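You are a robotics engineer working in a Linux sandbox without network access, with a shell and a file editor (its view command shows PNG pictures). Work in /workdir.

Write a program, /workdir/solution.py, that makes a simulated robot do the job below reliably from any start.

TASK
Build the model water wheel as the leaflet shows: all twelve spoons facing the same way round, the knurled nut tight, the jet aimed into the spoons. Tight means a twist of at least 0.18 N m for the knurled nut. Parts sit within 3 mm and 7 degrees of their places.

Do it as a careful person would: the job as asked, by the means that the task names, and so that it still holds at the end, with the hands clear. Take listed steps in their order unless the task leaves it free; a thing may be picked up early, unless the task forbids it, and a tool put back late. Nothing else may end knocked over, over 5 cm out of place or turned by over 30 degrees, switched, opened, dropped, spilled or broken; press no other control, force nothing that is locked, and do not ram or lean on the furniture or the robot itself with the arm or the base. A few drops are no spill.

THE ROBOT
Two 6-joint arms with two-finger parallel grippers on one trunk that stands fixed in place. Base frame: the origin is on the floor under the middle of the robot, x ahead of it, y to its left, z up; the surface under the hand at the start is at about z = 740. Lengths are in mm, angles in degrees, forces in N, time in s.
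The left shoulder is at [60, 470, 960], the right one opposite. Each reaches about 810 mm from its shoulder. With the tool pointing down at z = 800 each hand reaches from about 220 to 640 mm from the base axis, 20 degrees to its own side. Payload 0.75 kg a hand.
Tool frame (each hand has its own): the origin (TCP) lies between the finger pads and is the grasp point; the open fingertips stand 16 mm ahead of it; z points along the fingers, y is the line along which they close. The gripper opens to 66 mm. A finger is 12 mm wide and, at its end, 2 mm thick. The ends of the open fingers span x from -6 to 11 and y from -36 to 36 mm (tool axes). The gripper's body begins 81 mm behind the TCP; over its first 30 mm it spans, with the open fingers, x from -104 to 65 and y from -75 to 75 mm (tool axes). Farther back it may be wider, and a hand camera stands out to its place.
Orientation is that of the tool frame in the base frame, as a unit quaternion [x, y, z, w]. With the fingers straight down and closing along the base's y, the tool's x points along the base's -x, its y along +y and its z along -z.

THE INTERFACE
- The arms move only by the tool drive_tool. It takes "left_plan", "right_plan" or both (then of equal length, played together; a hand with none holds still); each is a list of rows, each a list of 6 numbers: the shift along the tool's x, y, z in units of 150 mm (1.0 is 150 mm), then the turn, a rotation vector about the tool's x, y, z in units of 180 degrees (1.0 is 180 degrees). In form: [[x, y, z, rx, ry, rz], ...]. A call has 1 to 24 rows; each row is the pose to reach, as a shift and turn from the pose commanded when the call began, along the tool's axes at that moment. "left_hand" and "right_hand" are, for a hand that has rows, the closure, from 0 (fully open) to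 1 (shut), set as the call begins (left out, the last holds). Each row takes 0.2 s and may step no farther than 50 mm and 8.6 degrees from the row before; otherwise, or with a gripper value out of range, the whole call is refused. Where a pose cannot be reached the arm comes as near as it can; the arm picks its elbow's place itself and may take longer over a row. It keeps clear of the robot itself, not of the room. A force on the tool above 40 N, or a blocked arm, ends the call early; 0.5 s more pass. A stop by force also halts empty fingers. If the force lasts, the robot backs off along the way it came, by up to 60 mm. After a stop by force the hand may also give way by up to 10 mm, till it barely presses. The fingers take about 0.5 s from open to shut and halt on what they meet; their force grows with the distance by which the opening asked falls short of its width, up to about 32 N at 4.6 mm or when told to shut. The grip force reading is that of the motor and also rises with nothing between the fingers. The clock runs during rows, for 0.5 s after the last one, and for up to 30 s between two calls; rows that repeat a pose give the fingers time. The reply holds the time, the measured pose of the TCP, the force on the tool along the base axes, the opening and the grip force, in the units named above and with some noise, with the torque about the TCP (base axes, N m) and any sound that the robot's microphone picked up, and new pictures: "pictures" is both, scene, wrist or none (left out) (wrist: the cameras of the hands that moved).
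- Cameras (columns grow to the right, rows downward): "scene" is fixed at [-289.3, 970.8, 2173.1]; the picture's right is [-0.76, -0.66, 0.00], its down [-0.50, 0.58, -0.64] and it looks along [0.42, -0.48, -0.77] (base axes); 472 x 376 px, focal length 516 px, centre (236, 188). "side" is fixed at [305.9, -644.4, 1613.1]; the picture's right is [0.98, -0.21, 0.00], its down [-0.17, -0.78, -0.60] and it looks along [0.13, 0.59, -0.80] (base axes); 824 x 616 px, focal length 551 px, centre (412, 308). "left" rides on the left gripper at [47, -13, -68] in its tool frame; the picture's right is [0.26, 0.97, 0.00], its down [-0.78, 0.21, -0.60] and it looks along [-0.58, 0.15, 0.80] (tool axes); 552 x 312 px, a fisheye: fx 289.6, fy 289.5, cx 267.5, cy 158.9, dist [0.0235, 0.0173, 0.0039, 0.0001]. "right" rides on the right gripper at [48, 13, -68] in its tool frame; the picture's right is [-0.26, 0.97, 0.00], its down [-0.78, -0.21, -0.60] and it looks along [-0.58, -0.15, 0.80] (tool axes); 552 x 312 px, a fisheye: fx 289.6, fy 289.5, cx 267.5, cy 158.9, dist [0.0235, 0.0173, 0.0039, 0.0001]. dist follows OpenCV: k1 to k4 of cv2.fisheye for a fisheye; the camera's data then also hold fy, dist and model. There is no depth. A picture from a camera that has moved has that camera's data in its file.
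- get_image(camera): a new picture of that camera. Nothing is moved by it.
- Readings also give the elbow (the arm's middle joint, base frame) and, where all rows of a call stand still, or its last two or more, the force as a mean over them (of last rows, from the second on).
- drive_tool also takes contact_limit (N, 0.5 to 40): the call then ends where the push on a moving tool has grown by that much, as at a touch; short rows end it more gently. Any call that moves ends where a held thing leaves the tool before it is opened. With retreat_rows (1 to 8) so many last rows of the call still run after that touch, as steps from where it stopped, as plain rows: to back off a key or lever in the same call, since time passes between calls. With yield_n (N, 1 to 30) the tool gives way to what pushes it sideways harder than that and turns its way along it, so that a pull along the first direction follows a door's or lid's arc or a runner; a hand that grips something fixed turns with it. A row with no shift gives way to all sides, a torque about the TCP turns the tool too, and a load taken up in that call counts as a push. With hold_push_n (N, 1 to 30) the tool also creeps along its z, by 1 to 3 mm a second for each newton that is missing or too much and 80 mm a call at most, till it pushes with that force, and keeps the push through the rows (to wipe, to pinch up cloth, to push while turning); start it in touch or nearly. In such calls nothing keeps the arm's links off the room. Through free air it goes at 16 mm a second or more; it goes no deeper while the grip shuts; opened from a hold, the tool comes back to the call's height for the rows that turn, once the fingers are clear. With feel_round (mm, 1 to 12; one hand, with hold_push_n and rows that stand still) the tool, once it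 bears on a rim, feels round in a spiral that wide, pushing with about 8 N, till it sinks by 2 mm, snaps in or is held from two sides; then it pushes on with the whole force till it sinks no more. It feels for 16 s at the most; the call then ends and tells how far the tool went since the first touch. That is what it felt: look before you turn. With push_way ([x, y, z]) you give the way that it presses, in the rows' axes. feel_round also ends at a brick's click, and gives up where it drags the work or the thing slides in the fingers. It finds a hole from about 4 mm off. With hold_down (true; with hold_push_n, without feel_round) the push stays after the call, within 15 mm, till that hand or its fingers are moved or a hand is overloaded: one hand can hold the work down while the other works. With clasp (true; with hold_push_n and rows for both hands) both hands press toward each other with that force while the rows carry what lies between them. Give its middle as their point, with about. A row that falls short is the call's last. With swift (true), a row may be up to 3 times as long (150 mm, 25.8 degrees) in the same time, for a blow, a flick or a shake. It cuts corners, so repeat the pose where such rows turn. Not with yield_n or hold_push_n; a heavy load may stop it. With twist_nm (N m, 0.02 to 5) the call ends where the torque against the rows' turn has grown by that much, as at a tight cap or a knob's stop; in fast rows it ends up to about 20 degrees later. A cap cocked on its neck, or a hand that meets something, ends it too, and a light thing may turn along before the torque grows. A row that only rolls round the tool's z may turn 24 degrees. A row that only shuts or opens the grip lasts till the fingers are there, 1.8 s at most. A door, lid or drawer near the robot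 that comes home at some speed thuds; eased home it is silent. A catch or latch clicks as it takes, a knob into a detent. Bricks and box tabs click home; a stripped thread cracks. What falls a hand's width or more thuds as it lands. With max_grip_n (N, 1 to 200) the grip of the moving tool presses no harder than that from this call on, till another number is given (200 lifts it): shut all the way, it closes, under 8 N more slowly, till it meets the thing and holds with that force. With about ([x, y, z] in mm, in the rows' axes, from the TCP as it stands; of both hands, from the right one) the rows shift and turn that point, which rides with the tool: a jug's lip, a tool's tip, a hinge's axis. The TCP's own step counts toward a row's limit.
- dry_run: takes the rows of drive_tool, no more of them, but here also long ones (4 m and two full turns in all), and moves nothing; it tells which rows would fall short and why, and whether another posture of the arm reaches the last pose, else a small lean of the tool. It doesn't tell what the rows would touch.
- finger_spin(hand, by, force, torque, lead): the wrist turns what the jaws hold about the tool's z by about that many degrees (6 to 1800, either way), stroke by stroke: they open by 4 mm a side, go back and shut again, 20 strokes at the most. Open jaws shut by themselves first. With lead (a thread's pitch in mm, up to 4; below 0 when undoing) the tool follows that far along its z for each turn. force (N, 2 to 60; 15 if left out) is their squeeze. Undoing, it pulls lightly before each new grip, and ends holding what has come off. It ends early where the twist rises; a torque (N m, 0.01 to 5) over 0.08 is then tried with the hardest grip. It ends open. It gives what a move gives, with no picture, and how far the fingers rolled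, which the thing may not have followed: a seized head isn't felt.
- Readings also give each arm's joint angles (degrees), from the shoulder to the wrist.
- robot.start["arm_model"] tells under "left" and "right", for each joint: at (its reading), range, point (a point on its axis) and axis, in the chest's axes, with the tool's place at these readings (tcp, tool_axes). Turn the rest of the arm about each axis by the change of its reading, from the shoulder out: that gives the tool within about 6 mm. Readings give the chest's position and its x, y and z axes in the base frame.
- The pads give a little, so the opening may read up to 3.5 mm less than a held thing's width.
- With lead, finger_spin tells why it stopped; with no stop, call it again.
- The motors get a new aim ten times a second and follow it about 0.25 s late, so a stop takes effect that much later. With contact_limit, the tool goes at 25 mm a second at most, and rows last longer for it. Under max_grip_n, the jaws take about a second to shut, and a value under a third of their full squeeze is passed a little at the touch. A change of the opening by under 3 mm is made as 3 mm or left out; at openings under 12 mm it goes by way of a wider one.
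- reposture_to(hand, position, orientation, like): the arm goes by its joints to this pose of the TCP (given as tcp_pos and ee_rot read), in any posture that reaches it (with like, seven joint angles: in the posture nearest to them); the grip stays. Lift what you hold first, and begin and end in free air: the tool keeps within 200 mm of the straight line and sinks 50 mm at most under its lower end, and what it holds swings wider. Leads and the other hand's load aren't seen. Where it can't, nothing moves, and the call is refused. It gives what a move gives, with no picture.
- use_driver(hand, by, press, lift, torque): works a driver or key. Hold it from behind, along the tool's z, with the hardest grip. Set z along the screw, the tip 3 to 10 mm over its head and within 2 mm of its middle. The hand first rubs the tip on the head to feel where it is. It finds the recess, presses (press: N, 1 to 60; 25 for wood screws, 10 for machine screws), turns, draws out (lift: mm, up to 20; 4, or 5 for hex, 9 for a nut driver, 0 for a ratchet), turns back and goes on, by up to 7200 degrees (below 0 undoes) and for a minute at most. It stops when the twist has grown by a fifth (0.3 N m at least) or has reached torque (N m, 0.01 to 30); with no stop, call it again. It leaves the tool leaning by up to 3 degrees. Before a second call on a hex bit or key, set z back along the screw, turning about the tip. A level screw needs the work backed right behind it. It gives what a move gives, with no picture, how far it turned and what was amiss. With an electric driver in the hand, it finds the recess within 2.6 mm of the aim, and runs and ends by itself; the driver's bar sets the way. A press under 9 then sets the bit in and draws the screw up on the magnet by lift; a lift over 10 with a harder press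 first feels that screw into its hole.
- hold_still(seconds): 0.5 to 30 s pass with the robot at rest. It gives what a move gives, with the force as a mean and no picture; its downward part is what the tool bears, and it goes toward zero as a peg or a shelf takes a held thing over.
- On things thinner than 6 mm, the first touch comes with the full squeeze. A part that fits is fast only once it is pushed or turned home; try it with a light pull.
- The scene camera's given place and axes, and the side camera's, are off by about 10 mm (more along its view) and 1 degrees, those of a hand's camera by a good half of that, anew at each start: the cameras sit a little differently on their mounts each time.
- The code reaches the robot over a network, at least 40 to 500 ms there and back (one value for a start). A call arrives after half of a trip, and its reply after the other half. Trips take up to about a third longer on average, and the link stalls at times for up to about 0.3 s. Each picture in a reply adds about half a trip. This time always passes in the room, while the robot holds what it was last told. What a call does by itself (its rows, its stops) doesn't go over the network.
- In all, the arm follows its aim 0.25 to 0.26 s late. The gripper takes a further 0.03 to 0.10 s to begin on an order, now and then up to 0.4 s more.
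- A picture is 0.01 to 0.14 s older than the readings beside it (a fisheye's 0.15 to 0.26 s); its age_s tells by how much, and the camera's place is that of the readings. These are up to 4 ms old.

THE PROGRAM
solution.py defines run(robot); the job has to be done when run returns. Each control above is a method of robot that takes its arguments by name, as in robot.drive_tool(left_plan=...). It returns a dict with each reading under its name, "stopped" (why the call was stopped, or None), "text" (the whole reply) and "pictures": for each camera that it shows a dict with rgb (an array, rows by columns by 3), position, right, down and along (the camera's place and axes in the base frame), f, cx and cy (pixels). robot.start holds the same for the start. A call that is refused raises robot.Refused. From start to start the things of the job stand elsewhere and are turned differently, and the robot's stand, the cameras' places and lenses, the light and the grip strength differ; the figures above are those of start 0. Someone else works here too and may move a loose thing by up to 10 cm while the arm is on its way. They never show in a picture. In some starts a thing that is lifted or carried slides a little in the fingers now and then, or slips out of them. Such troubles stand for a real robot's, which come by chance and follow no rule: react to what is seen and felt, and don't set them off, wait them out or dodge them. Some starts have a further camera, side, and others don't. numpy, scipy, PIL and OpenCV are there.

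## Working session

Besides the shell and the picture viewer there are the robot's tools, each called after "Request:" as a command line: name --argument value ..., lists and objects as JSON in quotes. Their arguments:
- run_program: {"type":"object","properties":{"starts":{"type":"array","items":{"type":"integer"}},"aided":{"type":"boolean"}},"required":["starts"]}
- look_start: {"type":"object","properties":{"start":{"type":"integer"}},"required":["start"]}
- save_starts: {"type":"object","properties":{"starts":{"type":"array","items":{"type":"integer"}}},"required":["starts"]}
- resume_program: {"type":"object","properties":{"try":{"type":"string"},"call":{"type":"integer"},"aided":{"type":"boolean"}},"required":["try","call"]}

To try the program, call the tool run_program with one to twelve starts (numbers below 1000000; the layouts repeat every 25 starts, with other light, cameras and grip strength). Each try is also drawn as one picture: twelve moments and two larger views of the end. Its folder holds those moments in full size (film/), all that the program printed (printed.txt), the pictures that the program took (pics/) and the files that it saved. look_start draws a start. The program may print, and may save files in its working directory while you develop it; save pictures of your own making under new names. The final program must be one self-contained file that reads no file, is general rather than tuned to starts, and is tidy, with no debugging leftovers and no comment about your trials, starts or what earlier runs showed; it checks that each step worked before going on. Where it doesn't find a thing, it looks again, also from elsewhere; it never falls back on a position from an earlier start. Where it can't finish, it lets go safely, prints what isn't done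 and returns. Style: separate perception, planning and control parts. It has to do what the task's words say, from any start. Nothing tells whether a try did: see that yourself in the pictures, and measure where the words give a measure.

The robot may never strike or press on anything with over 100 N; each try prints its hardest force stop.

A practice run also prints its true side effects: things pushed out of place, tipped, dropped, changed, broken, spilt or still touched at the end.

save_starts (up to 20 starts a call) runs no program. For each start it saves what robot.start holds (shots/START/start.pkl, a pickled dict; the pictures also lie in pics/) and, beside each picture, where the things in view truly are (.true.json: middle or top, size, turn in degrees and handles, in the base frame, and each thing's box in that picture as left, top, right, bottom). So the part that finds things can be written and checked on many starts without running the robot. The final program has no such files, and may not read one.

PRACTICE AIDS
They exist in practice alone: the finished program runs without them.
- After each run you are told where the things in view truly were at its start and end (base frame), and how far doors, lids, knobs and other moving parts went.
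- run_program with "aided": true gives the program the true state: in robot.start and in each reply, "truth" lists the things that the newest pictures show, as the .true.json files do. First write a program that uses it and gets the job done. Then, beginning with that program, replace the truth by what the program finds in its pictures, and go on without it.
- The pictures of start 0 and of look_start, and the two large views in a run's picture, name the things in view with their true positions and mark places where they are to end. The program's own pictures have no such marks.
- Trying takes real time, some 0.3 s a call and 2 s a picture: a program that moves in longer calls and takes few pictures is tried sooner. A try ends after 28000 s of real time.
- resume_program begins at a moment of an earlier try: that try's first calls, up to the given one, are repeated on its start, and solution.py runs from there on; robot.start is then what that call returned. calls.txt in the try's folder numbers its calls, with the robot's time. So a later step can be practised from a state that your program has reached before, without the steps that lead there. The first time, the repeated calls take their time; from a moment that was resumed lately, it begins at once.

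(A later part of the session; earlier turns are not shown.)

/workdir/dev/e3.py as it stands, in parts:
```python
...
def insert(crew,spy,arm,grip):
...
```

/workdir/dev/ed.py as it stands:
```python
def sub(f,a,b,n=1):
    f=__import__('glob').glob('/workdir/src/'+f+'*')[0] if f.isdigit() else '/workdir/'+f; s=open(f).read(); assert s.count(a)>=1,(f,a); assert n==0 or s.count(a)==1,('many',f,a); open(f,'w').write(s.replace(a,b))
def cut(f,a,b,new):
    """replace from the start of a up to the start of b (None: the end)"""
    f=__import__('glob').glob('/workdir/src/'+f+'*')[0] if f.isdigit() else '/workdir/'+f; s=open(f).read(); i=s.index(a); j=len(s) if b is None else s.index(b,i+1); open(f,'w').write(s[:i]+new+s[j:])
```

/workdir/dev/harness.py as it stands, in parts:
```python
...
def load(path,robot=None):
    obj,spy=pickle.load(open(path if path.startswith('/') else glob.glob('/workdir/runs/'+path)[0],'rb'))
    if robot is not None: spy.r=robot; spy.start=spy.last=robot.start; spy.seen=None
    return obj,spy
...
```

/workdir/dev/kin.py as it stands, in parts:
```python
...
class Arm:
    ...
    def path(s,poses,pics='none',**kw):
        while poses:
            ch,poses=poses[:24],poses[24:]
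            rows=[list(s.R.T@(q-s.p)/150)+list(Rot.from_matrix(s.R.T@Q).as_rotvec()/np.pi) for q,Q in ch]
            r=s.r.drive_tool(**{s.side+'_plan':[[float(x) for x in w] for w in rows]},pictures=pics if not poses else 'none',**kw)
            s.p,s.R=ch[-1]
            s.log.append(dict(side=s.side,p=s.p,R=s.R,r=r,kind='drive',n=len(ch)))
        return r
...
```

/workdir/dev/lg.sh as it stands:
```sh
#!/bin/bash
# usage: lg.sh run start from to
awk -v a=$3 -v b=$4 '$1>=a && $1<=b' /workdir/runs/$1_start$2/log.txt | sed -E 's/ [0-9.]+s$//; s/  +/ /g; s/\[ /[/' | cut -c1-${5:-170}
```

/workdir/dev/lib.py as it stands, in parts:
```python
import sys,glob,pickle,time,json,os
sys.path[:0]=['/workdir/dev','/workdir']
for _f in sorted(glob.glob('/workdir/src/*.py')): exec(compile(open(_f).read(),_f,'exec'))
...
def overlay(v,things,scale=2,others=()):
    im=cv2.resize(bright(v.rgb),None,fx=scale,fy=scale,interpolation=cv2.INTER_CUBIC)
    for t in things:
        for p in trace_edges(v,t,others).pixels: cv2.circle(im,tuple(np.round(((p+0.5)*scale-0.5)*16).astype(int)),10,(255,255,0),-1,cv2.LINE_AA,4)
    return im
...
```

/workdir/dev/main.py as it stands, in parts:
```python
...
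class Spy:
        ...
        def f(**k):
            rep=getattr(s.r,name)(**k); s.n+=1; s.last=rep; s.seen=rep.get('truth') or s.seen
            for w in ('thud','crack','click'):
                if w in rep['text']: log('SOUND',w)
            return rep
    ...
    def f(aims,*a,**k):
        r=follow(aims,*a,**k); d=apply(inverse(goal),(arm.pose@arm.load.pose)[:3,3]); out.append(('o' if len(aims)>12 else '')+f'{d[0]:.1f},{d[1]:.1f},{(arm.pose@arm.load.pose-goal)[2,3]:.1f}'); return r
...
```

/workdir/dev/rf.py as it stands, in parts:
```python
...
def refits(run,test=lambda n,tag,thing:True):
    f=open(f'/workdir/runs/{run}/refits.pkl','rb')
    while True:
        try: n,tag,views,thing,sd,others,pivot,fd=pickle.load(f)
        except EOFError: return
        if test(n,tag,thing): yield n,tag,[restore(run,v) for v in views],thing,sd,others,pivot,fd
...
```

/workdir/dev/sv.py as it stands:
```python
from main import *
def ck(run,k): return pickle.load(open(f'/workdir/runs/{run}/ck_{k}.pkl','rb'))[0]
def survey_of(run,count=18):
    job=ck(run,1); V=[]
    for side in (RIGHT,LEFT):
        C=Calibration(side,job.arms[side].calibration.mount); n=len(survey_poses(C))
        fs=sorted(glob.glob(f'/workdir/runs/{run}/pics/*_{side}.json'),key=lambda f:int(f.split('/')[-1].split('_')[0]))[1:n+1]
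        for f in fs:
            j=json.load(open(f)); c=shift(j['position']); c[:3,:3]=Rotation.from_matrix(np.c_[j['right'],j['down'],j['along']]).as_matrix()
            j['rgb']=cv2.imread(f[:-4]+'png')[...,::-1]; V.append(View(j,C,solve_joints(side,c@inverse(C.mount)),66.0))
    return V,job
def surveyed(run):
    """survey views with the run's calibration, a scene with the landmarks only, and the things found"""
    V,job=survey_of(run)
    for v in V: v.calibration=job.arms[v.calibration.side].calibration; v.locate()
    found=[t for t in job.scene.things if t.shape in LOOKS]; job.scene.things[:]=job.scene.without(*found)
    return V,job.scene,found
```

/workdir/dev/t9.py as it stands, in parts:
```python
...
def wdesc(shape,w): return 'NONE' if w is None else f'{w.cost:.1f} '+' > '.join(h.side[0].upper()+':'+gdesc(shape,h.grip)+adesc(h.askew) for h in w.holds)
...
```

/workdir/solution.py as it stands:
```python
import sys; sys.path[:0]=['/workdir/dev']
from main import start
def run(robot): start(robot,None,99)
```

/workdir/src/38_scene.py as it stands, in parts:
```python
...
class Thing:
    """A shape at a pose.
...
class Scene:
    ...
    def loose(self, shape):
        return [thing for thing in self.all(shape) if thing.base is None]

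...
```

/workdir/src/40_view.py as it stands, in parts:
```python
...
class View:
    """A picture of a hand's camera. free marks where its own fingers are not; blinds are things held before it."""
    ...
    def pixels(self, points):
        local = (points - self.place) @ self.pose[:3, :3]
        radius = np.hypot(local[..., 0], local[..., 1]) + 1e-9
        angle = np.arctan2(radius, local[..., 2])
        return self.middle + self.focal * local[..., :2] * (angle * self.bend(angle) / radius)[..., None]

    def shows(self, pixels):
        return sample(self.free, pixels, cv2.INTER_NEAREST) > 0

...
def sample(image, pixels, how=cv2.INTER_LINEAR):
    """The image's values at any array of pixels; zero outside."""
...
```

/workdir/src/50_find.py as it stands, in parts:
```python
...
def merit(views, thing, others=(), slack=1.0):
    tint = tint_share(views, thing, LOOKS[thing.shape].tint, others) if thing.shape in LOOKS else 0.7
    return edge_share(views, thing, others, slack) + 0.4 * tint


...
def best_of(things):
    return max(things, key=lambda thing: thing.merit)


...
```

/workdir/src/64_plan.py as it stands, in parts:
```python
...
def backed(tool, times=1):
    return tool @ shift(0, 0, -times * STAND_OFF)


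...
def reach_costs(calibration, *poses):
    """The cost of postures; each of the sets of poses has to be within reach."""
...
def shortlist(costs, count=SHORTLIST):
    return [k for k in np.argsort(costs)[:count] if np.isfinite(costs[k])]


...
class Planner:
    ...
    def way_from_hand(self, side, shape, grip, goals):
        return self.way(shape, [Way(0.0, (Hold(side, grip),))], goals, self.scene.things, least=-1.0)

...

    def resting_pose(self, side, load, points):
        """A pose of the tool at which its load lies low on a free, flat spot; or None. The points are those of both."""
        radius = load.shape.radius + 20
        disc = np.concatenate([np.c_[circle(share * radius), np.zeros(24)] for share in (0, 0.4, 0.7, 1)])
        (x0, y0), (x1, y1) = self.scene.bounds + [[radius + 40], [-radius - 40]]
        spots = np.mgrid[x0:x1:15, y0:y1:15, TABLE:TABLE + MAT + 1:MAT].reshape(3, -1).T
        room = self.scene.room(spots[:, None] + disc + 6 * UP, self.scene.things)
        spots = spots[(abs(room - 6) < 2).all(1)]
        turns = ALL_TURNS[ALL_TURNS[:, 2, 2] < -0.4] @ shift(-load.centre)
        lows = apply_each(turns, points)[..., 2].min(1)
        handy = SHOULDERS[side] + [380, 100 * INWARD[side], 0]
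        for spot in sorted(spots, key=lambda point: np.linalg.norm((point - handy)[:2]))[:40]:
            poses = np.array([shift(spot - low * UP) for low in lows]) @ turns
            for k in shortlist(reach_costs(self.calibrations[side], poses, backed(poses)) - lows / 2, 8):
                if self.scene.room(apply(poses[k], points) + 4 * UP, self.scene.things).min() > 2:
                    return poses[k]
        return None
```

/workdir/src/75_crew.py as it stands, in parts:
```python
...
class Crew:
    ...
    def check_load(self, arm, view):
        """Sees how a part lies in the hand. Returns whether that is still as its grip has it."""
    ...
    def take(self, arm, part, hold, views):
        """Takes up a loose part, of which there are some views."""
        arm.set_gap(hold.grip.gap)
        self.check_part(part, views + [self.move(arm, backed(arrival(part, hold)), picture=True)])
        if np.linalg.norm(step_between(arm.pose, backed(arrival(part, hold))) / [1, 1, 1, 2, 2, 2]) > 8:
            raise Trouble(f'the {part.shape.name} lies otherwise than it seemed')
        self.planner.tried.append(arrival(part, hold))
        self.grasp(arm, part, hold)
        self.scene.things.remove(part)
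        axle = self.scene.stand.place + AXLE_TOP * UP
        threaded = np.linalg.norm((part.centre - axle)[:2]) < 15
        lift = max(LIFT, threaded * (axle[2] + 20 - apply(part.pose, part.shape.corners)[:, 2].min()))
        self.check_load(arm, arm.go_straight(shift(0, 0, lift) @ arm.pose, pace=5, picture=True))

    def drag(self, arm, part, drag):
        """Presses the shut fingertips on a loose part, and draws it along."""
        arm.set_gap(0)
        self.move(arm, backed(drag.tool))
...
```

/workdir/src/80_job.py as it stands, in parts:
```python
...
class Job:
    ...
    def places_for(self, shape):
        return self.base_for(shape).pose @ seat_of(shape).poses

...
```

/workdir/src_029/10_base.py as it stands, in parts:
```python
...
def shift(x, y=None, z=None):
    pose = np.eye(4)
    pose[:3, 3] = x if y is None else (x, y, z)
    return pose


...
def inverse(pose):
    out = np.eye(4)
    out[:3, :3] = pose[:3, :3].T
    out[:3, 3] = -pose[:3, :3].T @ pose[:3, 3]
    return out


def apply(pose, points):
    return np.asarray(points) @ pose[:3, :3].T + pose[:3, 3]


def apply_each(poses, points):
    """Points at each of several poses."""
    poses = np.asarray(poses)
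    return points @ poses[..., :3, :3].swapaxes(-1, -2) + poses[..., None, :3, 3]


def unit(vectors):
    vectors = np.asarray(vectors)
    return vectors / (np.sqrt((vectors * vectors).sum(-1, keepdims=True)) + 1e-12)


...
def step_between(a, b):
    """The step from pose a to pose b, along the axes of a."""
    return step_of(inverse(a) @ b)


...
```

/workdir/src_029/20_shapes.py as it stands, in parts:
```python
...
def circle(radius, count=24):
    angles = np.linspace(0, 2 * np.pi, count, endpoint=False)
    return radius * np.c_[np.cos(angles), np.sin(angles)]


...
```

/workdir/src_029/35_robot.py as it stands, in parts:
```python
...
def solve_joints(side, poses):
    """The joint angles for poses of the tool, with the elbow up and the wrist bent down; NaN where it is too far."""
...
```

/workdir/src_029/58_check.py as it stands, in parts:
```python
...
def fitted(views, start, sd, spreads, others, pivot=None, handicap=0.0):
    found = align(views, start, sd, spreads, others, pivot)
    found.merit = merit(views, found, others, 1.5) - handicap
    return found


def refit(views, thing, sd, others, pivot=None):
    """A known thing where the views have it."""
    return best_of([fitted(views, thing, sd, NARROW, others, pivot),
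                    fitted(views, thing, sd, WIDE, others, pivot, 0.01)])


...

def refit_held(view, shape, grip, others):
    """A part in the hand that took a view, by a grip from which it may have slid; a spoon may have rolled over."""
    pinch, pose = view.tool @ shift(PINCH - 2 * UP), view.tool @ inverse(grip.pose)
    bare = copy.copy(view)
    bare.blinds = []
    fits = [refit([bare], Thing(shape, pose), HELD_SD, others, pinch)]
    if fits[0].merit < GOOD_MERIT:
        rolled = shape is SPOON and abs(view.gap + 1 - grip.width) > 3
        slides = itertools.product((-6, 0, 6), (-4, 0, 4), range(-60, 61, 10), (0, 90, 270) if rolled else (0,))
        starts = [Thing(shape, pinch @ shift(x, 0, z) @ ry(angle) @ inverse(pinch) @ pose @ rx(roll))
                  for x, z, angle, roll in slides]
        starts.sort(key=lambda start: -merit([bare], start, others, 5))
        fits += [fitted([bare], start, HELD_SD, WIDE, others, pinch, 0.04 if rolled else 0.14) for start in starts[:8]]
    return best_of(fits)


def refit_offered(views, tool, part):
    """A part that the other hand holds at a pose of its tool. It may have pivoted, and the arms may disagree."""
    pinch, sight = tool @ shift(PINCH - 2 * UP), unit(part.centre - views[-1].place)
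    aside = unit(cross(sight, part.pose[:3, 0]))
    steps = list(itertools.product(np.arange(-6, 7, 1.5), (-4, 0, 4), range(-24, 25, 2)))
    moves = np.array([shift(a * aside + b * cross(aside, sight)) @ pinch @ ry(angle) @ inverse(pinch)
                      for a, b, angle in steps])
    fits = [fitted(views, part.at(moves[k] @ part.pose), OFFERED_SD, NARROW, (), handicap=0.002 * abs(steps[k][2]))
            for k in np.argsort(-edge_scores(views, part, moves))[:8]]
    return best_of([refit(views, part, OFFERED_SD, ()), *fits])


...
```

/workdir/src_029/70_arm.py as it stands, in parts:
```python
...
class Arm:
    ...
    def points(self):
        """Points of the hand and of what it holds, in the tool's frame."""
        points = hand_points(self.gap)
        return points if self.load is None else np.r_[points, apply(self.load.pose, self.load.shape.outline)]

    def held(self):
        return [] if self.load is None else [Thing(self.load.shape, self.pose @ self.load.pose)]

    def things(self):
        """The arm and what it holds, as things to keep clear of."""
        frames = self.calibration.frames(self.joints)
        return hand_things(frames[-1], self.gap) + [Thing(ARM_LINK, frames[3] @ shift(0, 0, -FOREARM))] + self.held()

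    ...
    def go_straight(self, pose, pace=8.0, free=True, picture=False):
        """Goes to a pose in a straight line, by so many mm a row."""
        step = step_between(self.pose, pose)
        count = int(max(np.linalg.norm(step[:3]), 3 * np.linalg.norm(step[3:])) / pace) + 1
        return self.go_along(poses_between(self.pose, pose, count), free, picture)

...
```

```bash
cd /workdir && cat > /tmp/e5.py <<'E'
import sys; sys.path.insert(0,'/workdir/dev')
from ed import *
cut('58',"def refit_held","def refit_offered",'''def refit_held(view, shape, grip, others):
    """A part in the hand that took a view, by a grip from which it may have slid.

    A spoon may have rolled over, and the hub may have sunk till the fingers caught its square end.
    """
    pinch, pose = view.tool @ shift(PINCH - 2 * UP), view.tool @ inverse(grip.pose)
    bare = copy.copy(view)
    bare.blinds = []
    fits = [refit([bare], Thing(shape, pose), HELD_SD, others, pinch)]
    if fits[0].merit < GOOD_MERIT:
        regripped = shape in (SPOON, HUB) and abs(view.gap + 1 - grip.width) > 3
        poses = [pose]
        if regripped and shape is SPOON:
            poses = [pose @ rx(roll) for roll in (0, 90, 270)]
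        elif regripped:
            poses = [pose @ shift(0, 0, -sunk) @ rz(yaw) for sunk in (12, 22) for yaw in range(0, 30, 6)]
        slides = itertools.product((-6, 0, 6), (-4, 0, 4), range(-60, 61, 10) if shape is not HUB else (-8, 0, 8))
        starts = [Thing(shape, pinch @ shift(x, 0, z) @ ry(angle) @ inverse(pinch) @ start)
                  for x, z, angle in slides for start in poses]
        starts.sort(key=lambda start: -merit([bare], start, others, 5))
        handicap = 0.04 if regripped else 0.14
        fits += [fitted([bare], start, HELD_SD, WIDE, others, pinch, handicap) for start in starts[:8]]
    return best_of(fits)


''')
cut('64',"    def resting_pose",None,'''    def resting_pose(self, side, load, points):
        """A pose of the tool at which its load lies low on a free, flat spot; or None. The points are those of both."""
        (x0, y0), (x1, y1) = self.scene.bounds + [[load.shape.radius + 40], [-load.shape.radius - 40]]
        grid = np.mgrid[x0:x1:12, y0:y1:12, TABLE:TABLE + MAT + 1:MAT].reshape(3, -1).T
        rings = np.array([np.c_[circle(share), np.zeros(24)] for share in (0, 0.4, 0.7, 1)])
        turns = ALL_TURNS[ALL_TURNS[:, 2, 2] < -0.4] @ shift(-load.centre)
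        lows = apply_each(turns, points)[..., 2].min(1)
        handy = SHOULDERS[side] + [380, 100 * INWARD[side], 0]
        for radius, flat in ((load.shape.radius + 20, 4), (load.shape.radius, 3)):
            room = self.scene.room(grid[:, None, None] + radius * rings + 6 * UP, self.scene.things)
            spots = grid[(room > 4).all((1, 2)) & (room[:, :flat] < 8).all((1, 2))]
            for spot in sorted(spots, key=lambda point: np.linalg.norm((point - handy)[:2]))[:40]:
                poses = np.array([shift(spot - low * UP) for low in lows]) @ turns
                for k in shortlist(reach_costs(self.calibrations[side], poses, backed(poses)) - lows / 2, 8):
                    if self.scene.room(apply(poses[k], points) + 4 * UP, self.scene.things).min() > 2:
                        return poses[k]
        return None
''')
E
python3 /tmp/e5.py; cd dev; cat > t58.py <<'E'
import os; os.chdir('/tmp')
from rf import *
from sv import ck
import main; main.log=lambda *a:None
run='029_start57'
n,tag,views,thing,grip,others,_,fd=list(refits(run,lambda n,t,th:t=='held' and th.shape is HUB))[-1]
t=time.time(); f=refit_held(views[0],HUB,grip,others); print(f.merit,step_between(thing.pose,f.pose),time.time()-t,HUB.radius)
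cv2.imwrite('/workdir/v/a.png',overlay(views[0],[f],2))
for run in [r.split('/')[-2] for r in sorted(glob.glob('/workdir/runs/029*/ck_3.pkl'))]:
    job=ck(run,3); hub=job.scene.loose(HUB)[0]; job.scene.things.remove(hub); arm=job.arms[RIGHT]; arm.gap=16
    arm.load=Thing(HUB,inverse(views[0].tool)@f.pose); t=time.time(); p=job.planner.resting_pose(RIGHT,arm.load,arm.points())
    g=Grip(inverse(arm.load.pose),16,25,0.); w=job.planner.way_from_hand(RIGHT,HUB,g,job.places_for(HUB))
    print(run,None if p is None else ((p@arm.load.pose)[:3,3]-hub.place,(p@arm.load.pose)[2,2]),round(time.time()-t,1),wdesc(HUB,w))
E
python3 t58.py
```

```text
0.9710736190325913 [ -1.54   0.7  -22.22  -0.08  -0.56   9.6 ] 1.2789294719696045 83.7373275756836
029_start51 (array([217.46, -73.2 ,  22.93]), np.float64(0.9003720912651829)) 2.0 NONE
029_start54 (array([ 181.96, -214.08,   -6.62]), np.float64(0.9991198958202134)) 0.1 0.3 R:w16l14
029_start57 (array([ -7.33, -16.41,   3.21]), np.float64(0.9991198958202134)) 0.3 0.7 R:w16l14
029_start58 (array([ 204.69, -137.66,   -6.9 ]), np.float64(0.9991198958202134)) 0.1 0.4 R:w16l14
029_start59 (array([ 192.83, -185.86,   -7.36]), np.float64(0.9991198958202134)) 0.1 0.5 R:w16l14
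029_start61 (array([ 174.7 , -238.71,    5.98]), np.float64(0.978161613829776)) 1.3 NONE
029_start63 (array([ 205.22, -225.86,   11.08]), np.float64(0.9596278526921325)) 1.0 NONE
029_start66 (array([197.55, -60.47,  -4.1 ]), np.float64(0.9973008809936901)) 0.1 0.5 R:w16l14
029_start69 (array([217.83, -84.96,  23.32]), np.float64(0.9003720912651829)) 0.1 2.7 R:w16l14
029_start71 (array([ 194.09, -199.81,   -1.68]), np.float64(0.9934364874106466)) 0.1 0.8 R:w16l14
029_start73 (array([ 195.26, -125.26,   -6.97]), np.float64(0.9991198958202134)) 0.1 0.7 R:w16l14
029_start74 (array([ 167.88, -234.04,   -6.98]), np.float64(0.9991198958202134)) 0.1 1.3 R:w16l14
```

View /workdir/v/a.png

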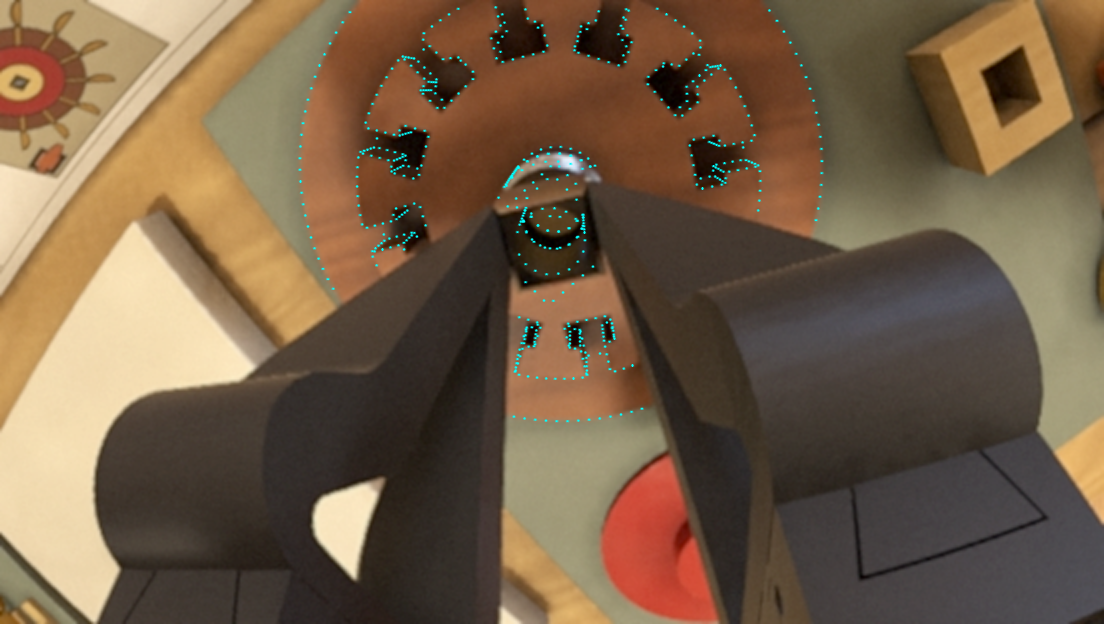

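```bash
cd /workdir && cat > /tmp/e6.py <<'E'
import sys; sys.path.insert(0,'/workdir/dev')
from ed import *
cut('64',"    def resting_pose",None,'''    def free_spots(self, radius):
        """Flat spots on the table or on a mat, with so much free room round them."""
        (x0, y0), (x1, y1) = self.scene.bounds + [[radius + 30], [-radius - 30]]
        spots = np.mgrid[x0:x1:12, y0:y1:12, TABLE:TABLE + MAT + 1:MAT].reshape(3, -1).T
        rings = np.array([np.c_[circle(share * radius), np.full(24, 6)] for share in (0, 0.4, 0.75, 1)])
        room = self.scene.room(spots[:, None, None] + rings, self.scene.things)
        return spots[(room > 4).all((1, 2)) & (room[:, :-1] < 8).all((1, 2))]

    def resting_pose(self, side, load, points):
        """A pose of the tool at which its load lies low on a free, flat spot; or None. The points are those of both."""
        turns = ALL_TURNS[ALL_TURNS[:, 2, 2] < -0.4] @ shift(-load.centre)
        lows = apply_each(turns, points)[..., 2].min(1)
        handy = SHOULDERS[side] + [380, 100 * INWARD[side], 0]
        spots = [(np.linalg.norm((spot - handy)[:2]) - 4 * margin, spot)
                 for margin in (0, 25) for spot in self.free_spots(load.shape.radius + margin)]
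        for _, spot in sorted(spots, key=lambda item: item[0])[:60]:
            poses = np.array([shift(spot - low * UP) for low in lows]) @ turns
            for k in shortlist(reach_costs(self.calibrations[side], poses, backed(poses)) - lows / 2, 8):
                if self.scene.room(apply(poses[k], points) + 4 * UP, self.scene.things).min() > 2:
                    return poses[k]
        return None
''')
sub('75',"""        self.check_load(arm, arm.go_straight(shift(0, 0, lift) @ arm.pose, pace=5, picture=True))
""","""        self.check_load(arm, arm.go_straight(shift(0, 0, lift) @ arm.pose, pace=5, picture=True))
        sunk = lift - (arm.held()[0].centre - part.centre)[2]
        if sunk > 14:
            self.check_load(arm, arm.go_straight(shift(0, 0, sunk) @ arm.pose, pace=5, picture=True))
""")
E
python3 /tmp/e6.py; cd dev; python3 t58.py; cd ..; dev/lg.sh 029 51 455 500; dev/lg.sh 029 61 952 1010; dev/lg.sh 029 71 565 600;  dev/lg.sh 029 74 215 245
```

```text
0.9710736190325913 [ -1.54   0.7  -22.22  -0.08  -0.56   9.6 ] 1.432257890701294 83.7373275756836
029_start51 (array([ -9.85, -28.25,   2.93]), np.float64(0.9991198958202134)) 2.3 NONE
029_start54 (array([ -8.04, -20.08,   3.38]), np.float64(0.9991198958202134)) 0.3 0.3 R:w16l14
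029_start57 (array([-17.33, -26.41,   3.21]), np.float64(0.9991198958202134)) 0.3 0.7 R:w16l14
029_start58 (array([ -9.31, -27.66,   3.1 ]), np.float64(0.9991198958202134)) 0.3 0.4 R:w16l14
029_start59 (array([ -9.17, -27.86,   2.64]), np.float64(0.9991198958202134)) 0.3 0.5 R:w16l14
029_start61 (array([ -8.75, -24.5 ,   3.32]), np.float64(0.9991198958202134)) 1.4 NONE
029_start63 (array([-16.81, -24.01,   2.82]), np.float64(0.9991198958202134)) 1.2 NONE
029_start66 (array([-17.69, -22.46,   3.51]), np.float64(0.9991198958202134)) 0.3 0.5 R:w16l14
029_start69 (array([ -9.49, -28.01,   3.32]), np.float64(0.9991198958202134)) 0.3 2.7 R:w16l14
029_start71 (array([-10.28, -28.88,   2.81]), np.float64(0.9991198958202134)) 0.5 0.8 R:w16l14
029_start73 (array([ -6.74, -27.26,   3.03]), np.float64(0.9991198958202134)) 0.7 0.7 R:w16l14
029_start74 (array([-10.12, -28.04,   3.02]), np.float64(0.9991198958202134)) 0.3 1.3 R:w16l14
456 held spoon l 1 m 0.93 [-0. -0. 1.1 0.6 0.5 -0.2] gap 5.1
456 base hub l 1 m 1.08 [0. -0.6 -0.2 -0.1 0.3 0.2] 
457 held spoon l 1 m 0.96 [-0.1 -0.1 1. 0.6 1.2 -0.1] gap 5.1
457 base hub l 2 m 1.13 [-0. 0.1 -0. 0. -0. 0.1] 
462 lower 0.2,-0.4,13.8 -0.7,0.8,9.2 0.2,-0.3,2.8 -0.5,0.1,2.1 o0.0,0.3,-1.0
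464 seated spoon l 1 m 1.05 [-0.2 -0.6 -0.1 0.7 -0.2 -0.1] lead 31
464 STEP 14 fit spoon 11
464 way from_table NONE
464 way from_table 11.9 L:E+x4l0cb~-30/0.0 > R:F-x31l-15cr
464 chose spoon [545.8 223. 757. ]
468 loose spoon l 2 m 1.08 [0.6 1.1 -0.1 -14.5 -0.8 -0.2] 
468 way from_table NONE
468 way from_table 10.5 L:E+x4l0cb~-15/0.0 > R:F-x31l-15cr
470 loose spoon l 3 m 1.09 [-0.1 -0.1 0.2 -3. 0.5 0.7] 
474 reach [-0.3 -0.6 0.9 0. 0.2 0.3]
475 shut l gap 0.00 of 13.80
475 TROUBLE the left hand did not get hold
477 way from_table 10.6 L:E+x4l0cr > R:F-x31l-15cr
477 chose spoon [546.2 224. 757.2]
480 ! mat rack [0.4 -6.3 0. -0. 0. 0. ]
480 loose spoon l 2 m 0.73 [1.1 -8.3 -0.5 -4.4 6.9 -2.3] 
480 way from_table 10.6 L:E+x4l0cr > R:F-x31l-15cr
482 loose spoon l 3 m 1.02 [0. -3.3 0.2 -6.7 -6.4 -0.5] 
484 reach [-0.4 0. 0.3 -0. -0.2 0.2]
485 shut l gap 14.60 of 13.80
486 held spoon l 1 m 1.07 [0.1 -0. 0.1 -2.2 0.5 0.5] gap 14.6
486 way from_hand 6.3 L:E+x4l0cr > R:F-x31l-15cr
489 held spoon l 1 m 1.02 [-0.1 0. -0.1 -1. 0.5 1. ] gap 14.6
491 offered spoon r 1 m 0.99 [-1. -1.3 0.3 1.1 -0.2 -0.3] lead 20
493 pass_over spoon r 2 m 1.00 [-0.1 -0.3 0.2 1. 0.6 -0.1] 
495 reach [-0.2 0.6 -0.5 0.2 -0. -0. ]
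496 shut r gap 5.10 of 6.10
954 loose nozzle r 2 m 1.06 [-0.2 -0.4 0.1 0.8 1.7 -0.5] 
963 drag nozzle r 2 m 0.35 [-0.7 -3.4 -2.3 3.4 5. -0.2] 
963 drag nozzle r 2 m 0.41 [-0.9 -2.5 1.8 -1.8 -2. -2.5] 
963 drag nozzle r 2 m 0.52 [3. -2.2 -0.3 -2.3 -0.2 1.3] 
963 drag nozzle r 2 m 0.57 [-1.4 -3.8 -2.9 2. 2.7 3.9] 
963 loose nozzle r 2 m 0.54 [-0.1 -0.1 -0.5 0.6 -0.5 0.3] 
963 ! drag r [527.7 -420.2 764.4] [ -0. -25. 0.] cost 0.21 [2.2 0.9 1.9] [ -0. -25.7 -4.7] -> [ -1.4 -26.3 -2.9]
963 TROUBLE the nozzle is not where it was
966 find nozzle 0.85 [523.8 -433.5 752.9]
966 way from_table 8.1 R:w18l100 > L:w25l10
966 chose nozzle [523.8 -433.5 752.9]
970 base stand l 2 m 1.03 [-0.6 -1.5 1.2 0.1 0.2 0.5] 
973 loose nozzle r 2 m 0.93 [-0.4 0.2 0. -1.9 0. 1. ] 
973 way from_table 8.2 R:w18l100 > L:w25l10
976 loose nozzle r 3 m 0.99 [0.1 -0.5 1.2 -2.4 -1.1 0.2] 
979 reach [0.1 -0.2 -0.2 0.1 0.3 -0. ]
980 shut r gap 17.60 of 18.10
981 held nozzle r 1 m 0.93 [1.2 -0.6 -0.8 -1.3 -0.1 -0.3] gap 17.4
981 way from_hand 5.6 R:w18l99 > L:w25l10
984 held nozzle r 1 m 0.97 [0.9 1.8 0. -2.1 0.2 -0.6] gap 17.4
985 offered nozzle l 1 m 0.98 [-4.2 -2.4 -0.6 0.9 0.6 -1.8] lead 17
987 pass_over nozzle l 2 m 1.00 [0.1 -1.1 -0.5 -1.4 0.3 0.4] 
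991 reach [1.2 1.3 -0.1 -0.2 0.2 -0.3]
992 shut l gap 25.40 of 25
998 held nozzle l 1 m 1.00 [-1.1 -0.1 -0.6 2.2 -0.3 -0.1] gap 25.4
998 way from_hand 0.5 L:w25l10
1000 held nozzle l 1 m 0.99 [0.1 -1.2 -0.7 -0.6 -2.4 1.5] gap 25.4
1000 base stand l 3 m 1.03 [-0.3 -0.2 0.7 -0.1 -0.3 -0.1] 
1001 held nozzle l 1 m 0.97 [-0.1 -1.9 0.7 -0.6 -3.4 0.5] gap 25.4
1001 base stand l 4 m 1.01 [0.1 0.1 0.3 -0. -0.1 0. ] 
1006 lower -0.1,-0.3,18.3 0.9,-0.6,11.0 1.1,-0.5,10.1 1.0,-0.5,2.5 0.6,-0.2,0.6
1008 seated nozzle l 1 m 1.06 [0.3 -0.7 1.9 -1.1 -2.2 -0. ] lead 18
1008 STEP 22 take the hands away
1010 END cpu 160s wall 5765s mem 343MB
566 held spoon r 1 m 1.04 [-0.2 0.3 -0.3 -0.9 1. 0.1] gap 4.9
566 way from_hand 0.9 R:F-x31l-29cr
567 held spoon r 1 m 0.97 [-0.2 -0.1 -0.2 -0.5 0.8 0.1] gap 4.9
567 base hub r 1 m 1.04 [-1. 1. -0.4 -0.1 0.2 -0.1] 
568 held spoon r 1 m 0.99 [-0.2 -0.1 -0.1 -0.1 0.5 -0. ] gap 4.9
568 base hub r 2 m 0.89 [0.8 -0.6 -0.1 0. -0. -0.3] 
573 lower -0.7,0.4,15.9 -0.8,-1.2,14.8 o0.1,-0.3,7.5 0.1,-0.3,3.8 -0.1,-1.7,-0.4
575 seated spoon r 1 m 0.96 [-0. 3. 1. -3.6 1.1 -0.1] lead 11
575 STEP 15 fit spoon 12
575 way from_table NONE
575 way from_table 9.7 L:E+x9l0cb~0/-3.0 > R:F-x31l-15cr
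580 loose spoon l 2 m 0.14 [0.9 1.1 0.1 -1.1 -0.6 -1.8] 
580 TROUBLE the spoon is not where it was
583 find spoon 0.93 [299.7 6. 744.5]
583 way from_table 7.4 L:E+x9l0cb > R:F-x31l-15cr
583 chose spoon [299.7 6. 744.5]
585 loose spoon l 2 m 0.97 [-1. -0.2 1.7 -1.6 0.9 0.1] 
585 way from_table 7.2 L:E+x9l0cb > R:F-x31l-15cr
587 loose spoon l 3 m 0.97 [0. 0. 0.3 0.2 0.1 0.3] 
591 reach [0.1 -0.6 1.3 -0. 0.1 -0. ]
592 shut l gap 14.60 of 13.80
593 held spoon l 1 m 0.93 [0.3 -0.6 -1.8 -3.3 -1. 0.2] gap 14.6
593 way from_hand 6.0 L:E+x9l0cb > R:F-x31l-15cr
595 held spoon l 1 m 0.98 [-0.3 -0.3 0.1 -2.8 -0.4 -2.4] gap 14.6
597 offered spoon r 1 m 1.00 [-1.4 -2.9 -2.2 -1.7 0.1 1. ] lead 25
599 pass_over spoon r 2 m 0.95 [-1. -0.6 1.7 0.3 2.7 -0.1] 
217 lower -1.3,-0.2,16.3 -0.5,0.1,9.0 -0.4,0.8,6.4 o0.3,-1.3,4.8 0.1,-0.0,0.9
219 seated spoon l 1 m 1.00 [0.6 -0.1 -1.1 1.6 0.7 -0.3] lead 21
219 STEP 10 fit spoon 7
219 way from_table 7.1 L:E+x9l0cb > R:F-x31l-15cr
219 chose spoon [386.8 481.7 746. ]
223 loose spoon l 2 m 1.01 [-0.3 0.3 -1.3 -2.8 -0.5 1.4] 
223 way from_table 7.2 L:E+x9l0cb > R:F-x31l-15cr
225 loose spoon l 3 m 0.86 [-0.3 -0.2 -0.8 -1.7 -0.1 0.6] 
225 TROUBLE the spoon is not where it was
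229 find spoon 0.88 [457.1 475. 745.5]
229 way from_table 7.2 L:E+x9l0cb > R:F-x31l-15cr
229 chose spoon [387.2 372. 755. ]
231 loose spoon l 2 m 0.97 [0.3 -0.2 1.4 -0.4 0.7 -0. ] 
231 way from_table 7.0 L:E+x9l0cb > R:F-x31l-15cr
233 loose spoon l 3 m 0.98 [-0.2 0. 0.3 -0.4 -0.3 0.2] 
235 reach [-0. -0.1 -0.4 0. -0. -0.3]
236 shut l gap 14.40 of 13.80
237 held spoon l 1 m 0.90 [0.3 -0. -0.8 -1.6 -0.4 -0.1] gap 14.4
237 way from_hand 6.1 L:E+x9l-0cb > R:F-x31l-15cr
239 held spoon l 1 m 0.93 [-0.9 -2.5 -2.1 -1.7 0.1 1.4] gap 14.4
241 offered spoon r 1 m 1.01 [1.1 1.7 4. -0. 0.8 -3.9] lead 14
243 pass_over spoon r 2 m 0.97 [0.1 -0.3 0.5 -0.4 0.4 0.1] 
```

```bash
cd /workdir/dev && cat > t59.py <<'E'
import os; os.chdir('/tmp')
from sv import *
run='029_start66'; job=ck(run,20); C=job.arms[RIGHT].calibration; V=[]
fs=sorted(glob.glob(f'/workdir/runs/{run}/pics/*_right.json'),key=lambda f:int(f.split('/')[-1].split('_')[0]))[-40:-22]
for f in fs:
    j=json.load(open(f)); c=shift(j['position']); c[:3,:3]=Rotation.from_matrix(np.c_[j['right'],j['down'],j['along']]).as_matrix()
    j['rgb']=cv2.imread(f[:-4]+'png')[...,::-1]; V.append(View(j,C,solve_joints(RIGHT,c@inverse(C.mount)),66.0))
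tray=job.scene.all(TRAY)[0]
x,y=np.meshgrid(np.arange(170,-170,-.5),np.arange(150,-150,-.5),indexing='ij'); P=apply(tray.pose,np.stack([x,y,0*x+17],-1)); acc=0;n=0
for v in V:
    px=v.pixels(P); d=P-v.place; w=v.shows(px)*(-unit(d)[...,2])**6; acc=acc+sample(v.rgb,px)*w[...,None]; n=n+w
cv2.imwrite('/workdir/v/a.png',(acc/(n[...,None]+1e-9))[...,::-1])
for r in ('029_start66','029_start57','029_start51'):
    sc=ck(r,1).scene; t=sc.all(TRAY)[0]; print([apply(inverse(t.pose),sc.all(s)[0].place) for s in (HUB,COVER)])
E
python3 t59.py
```

```text
[array([65.23, 44.64,  9.69]), array([-87.46,  61.94,  10.08])]
[array([65.45, 44.78,  9.99]), array([-87.95,  62.32,   9.48])]
[array([65.21, 45.21, 10.27]), array([-88.33,  62.1 ,   9.59])][ WARN:0@1.346] global loadsave.cpp:1063 imwrite_ Unsupported depth image for selected encoder is fallbacked to CV_8U.
```

View /workdir/v/a.png

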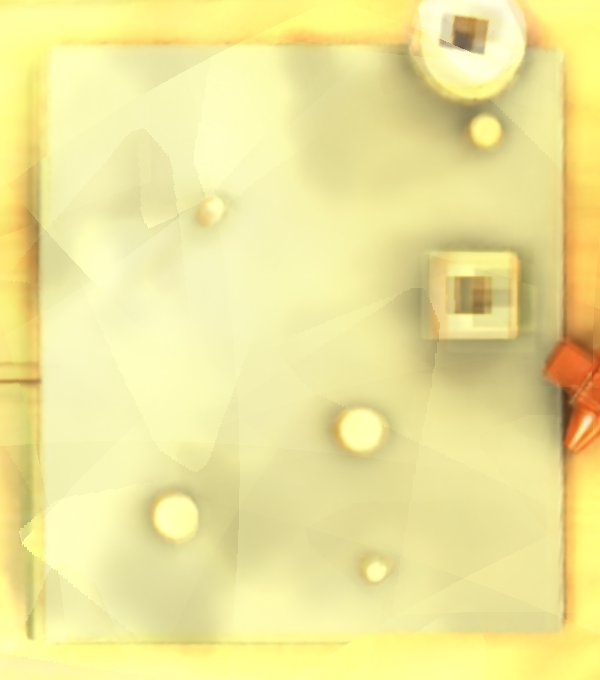

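```bash
cd /workdir; ls; wc -l src/*.py; cat dev/go.sh; cat build.py
```

```text
__pycache__
build.py
dev
geo.py
log.txt
mont.py
old
pics
runs
shots
solution.py
src
src_023
src_024
src_029
start0
tools_truth.py
v
   141 src/10_base.py
   243 src/20_shapes.py
    92 src/30_kit.py
   108 src/35_robot.py
   148 src/38_scene.py
   238 src/40_view.py
   281 src/50_find.py
   151 src/55_calibrate.py
   162 src/58_check.py
    99 src/60_space.py
   104 src/62_grips.py
   353 src/64_plan.py
   157 src/70_arm.py
   287 src/75_crew.py
   337 src/80_job.py
  2901 total
#!/bin/bash
# go.sh [resume ck] [upto]
printf "import sys; sys.path[:0]=['/workdir/dev']\nfrom main import start\ndef run(robot): start(robot,%s,%s)\n" "$([ -n "$1" ] && echo "'$1'" || echo None)" "${2:-99}" > /workdir/solution.py
import glob,sys
parts=[open(f).read().strip('\n') for f in sorted(glob.glob('/workdir/src/*.py'))]
open('/workdir/'+(sys.argv[1] if len(sys.argv)>1 else 'solution.py'),'w').write('\n\n\n'.join(parts)+'\n')
```

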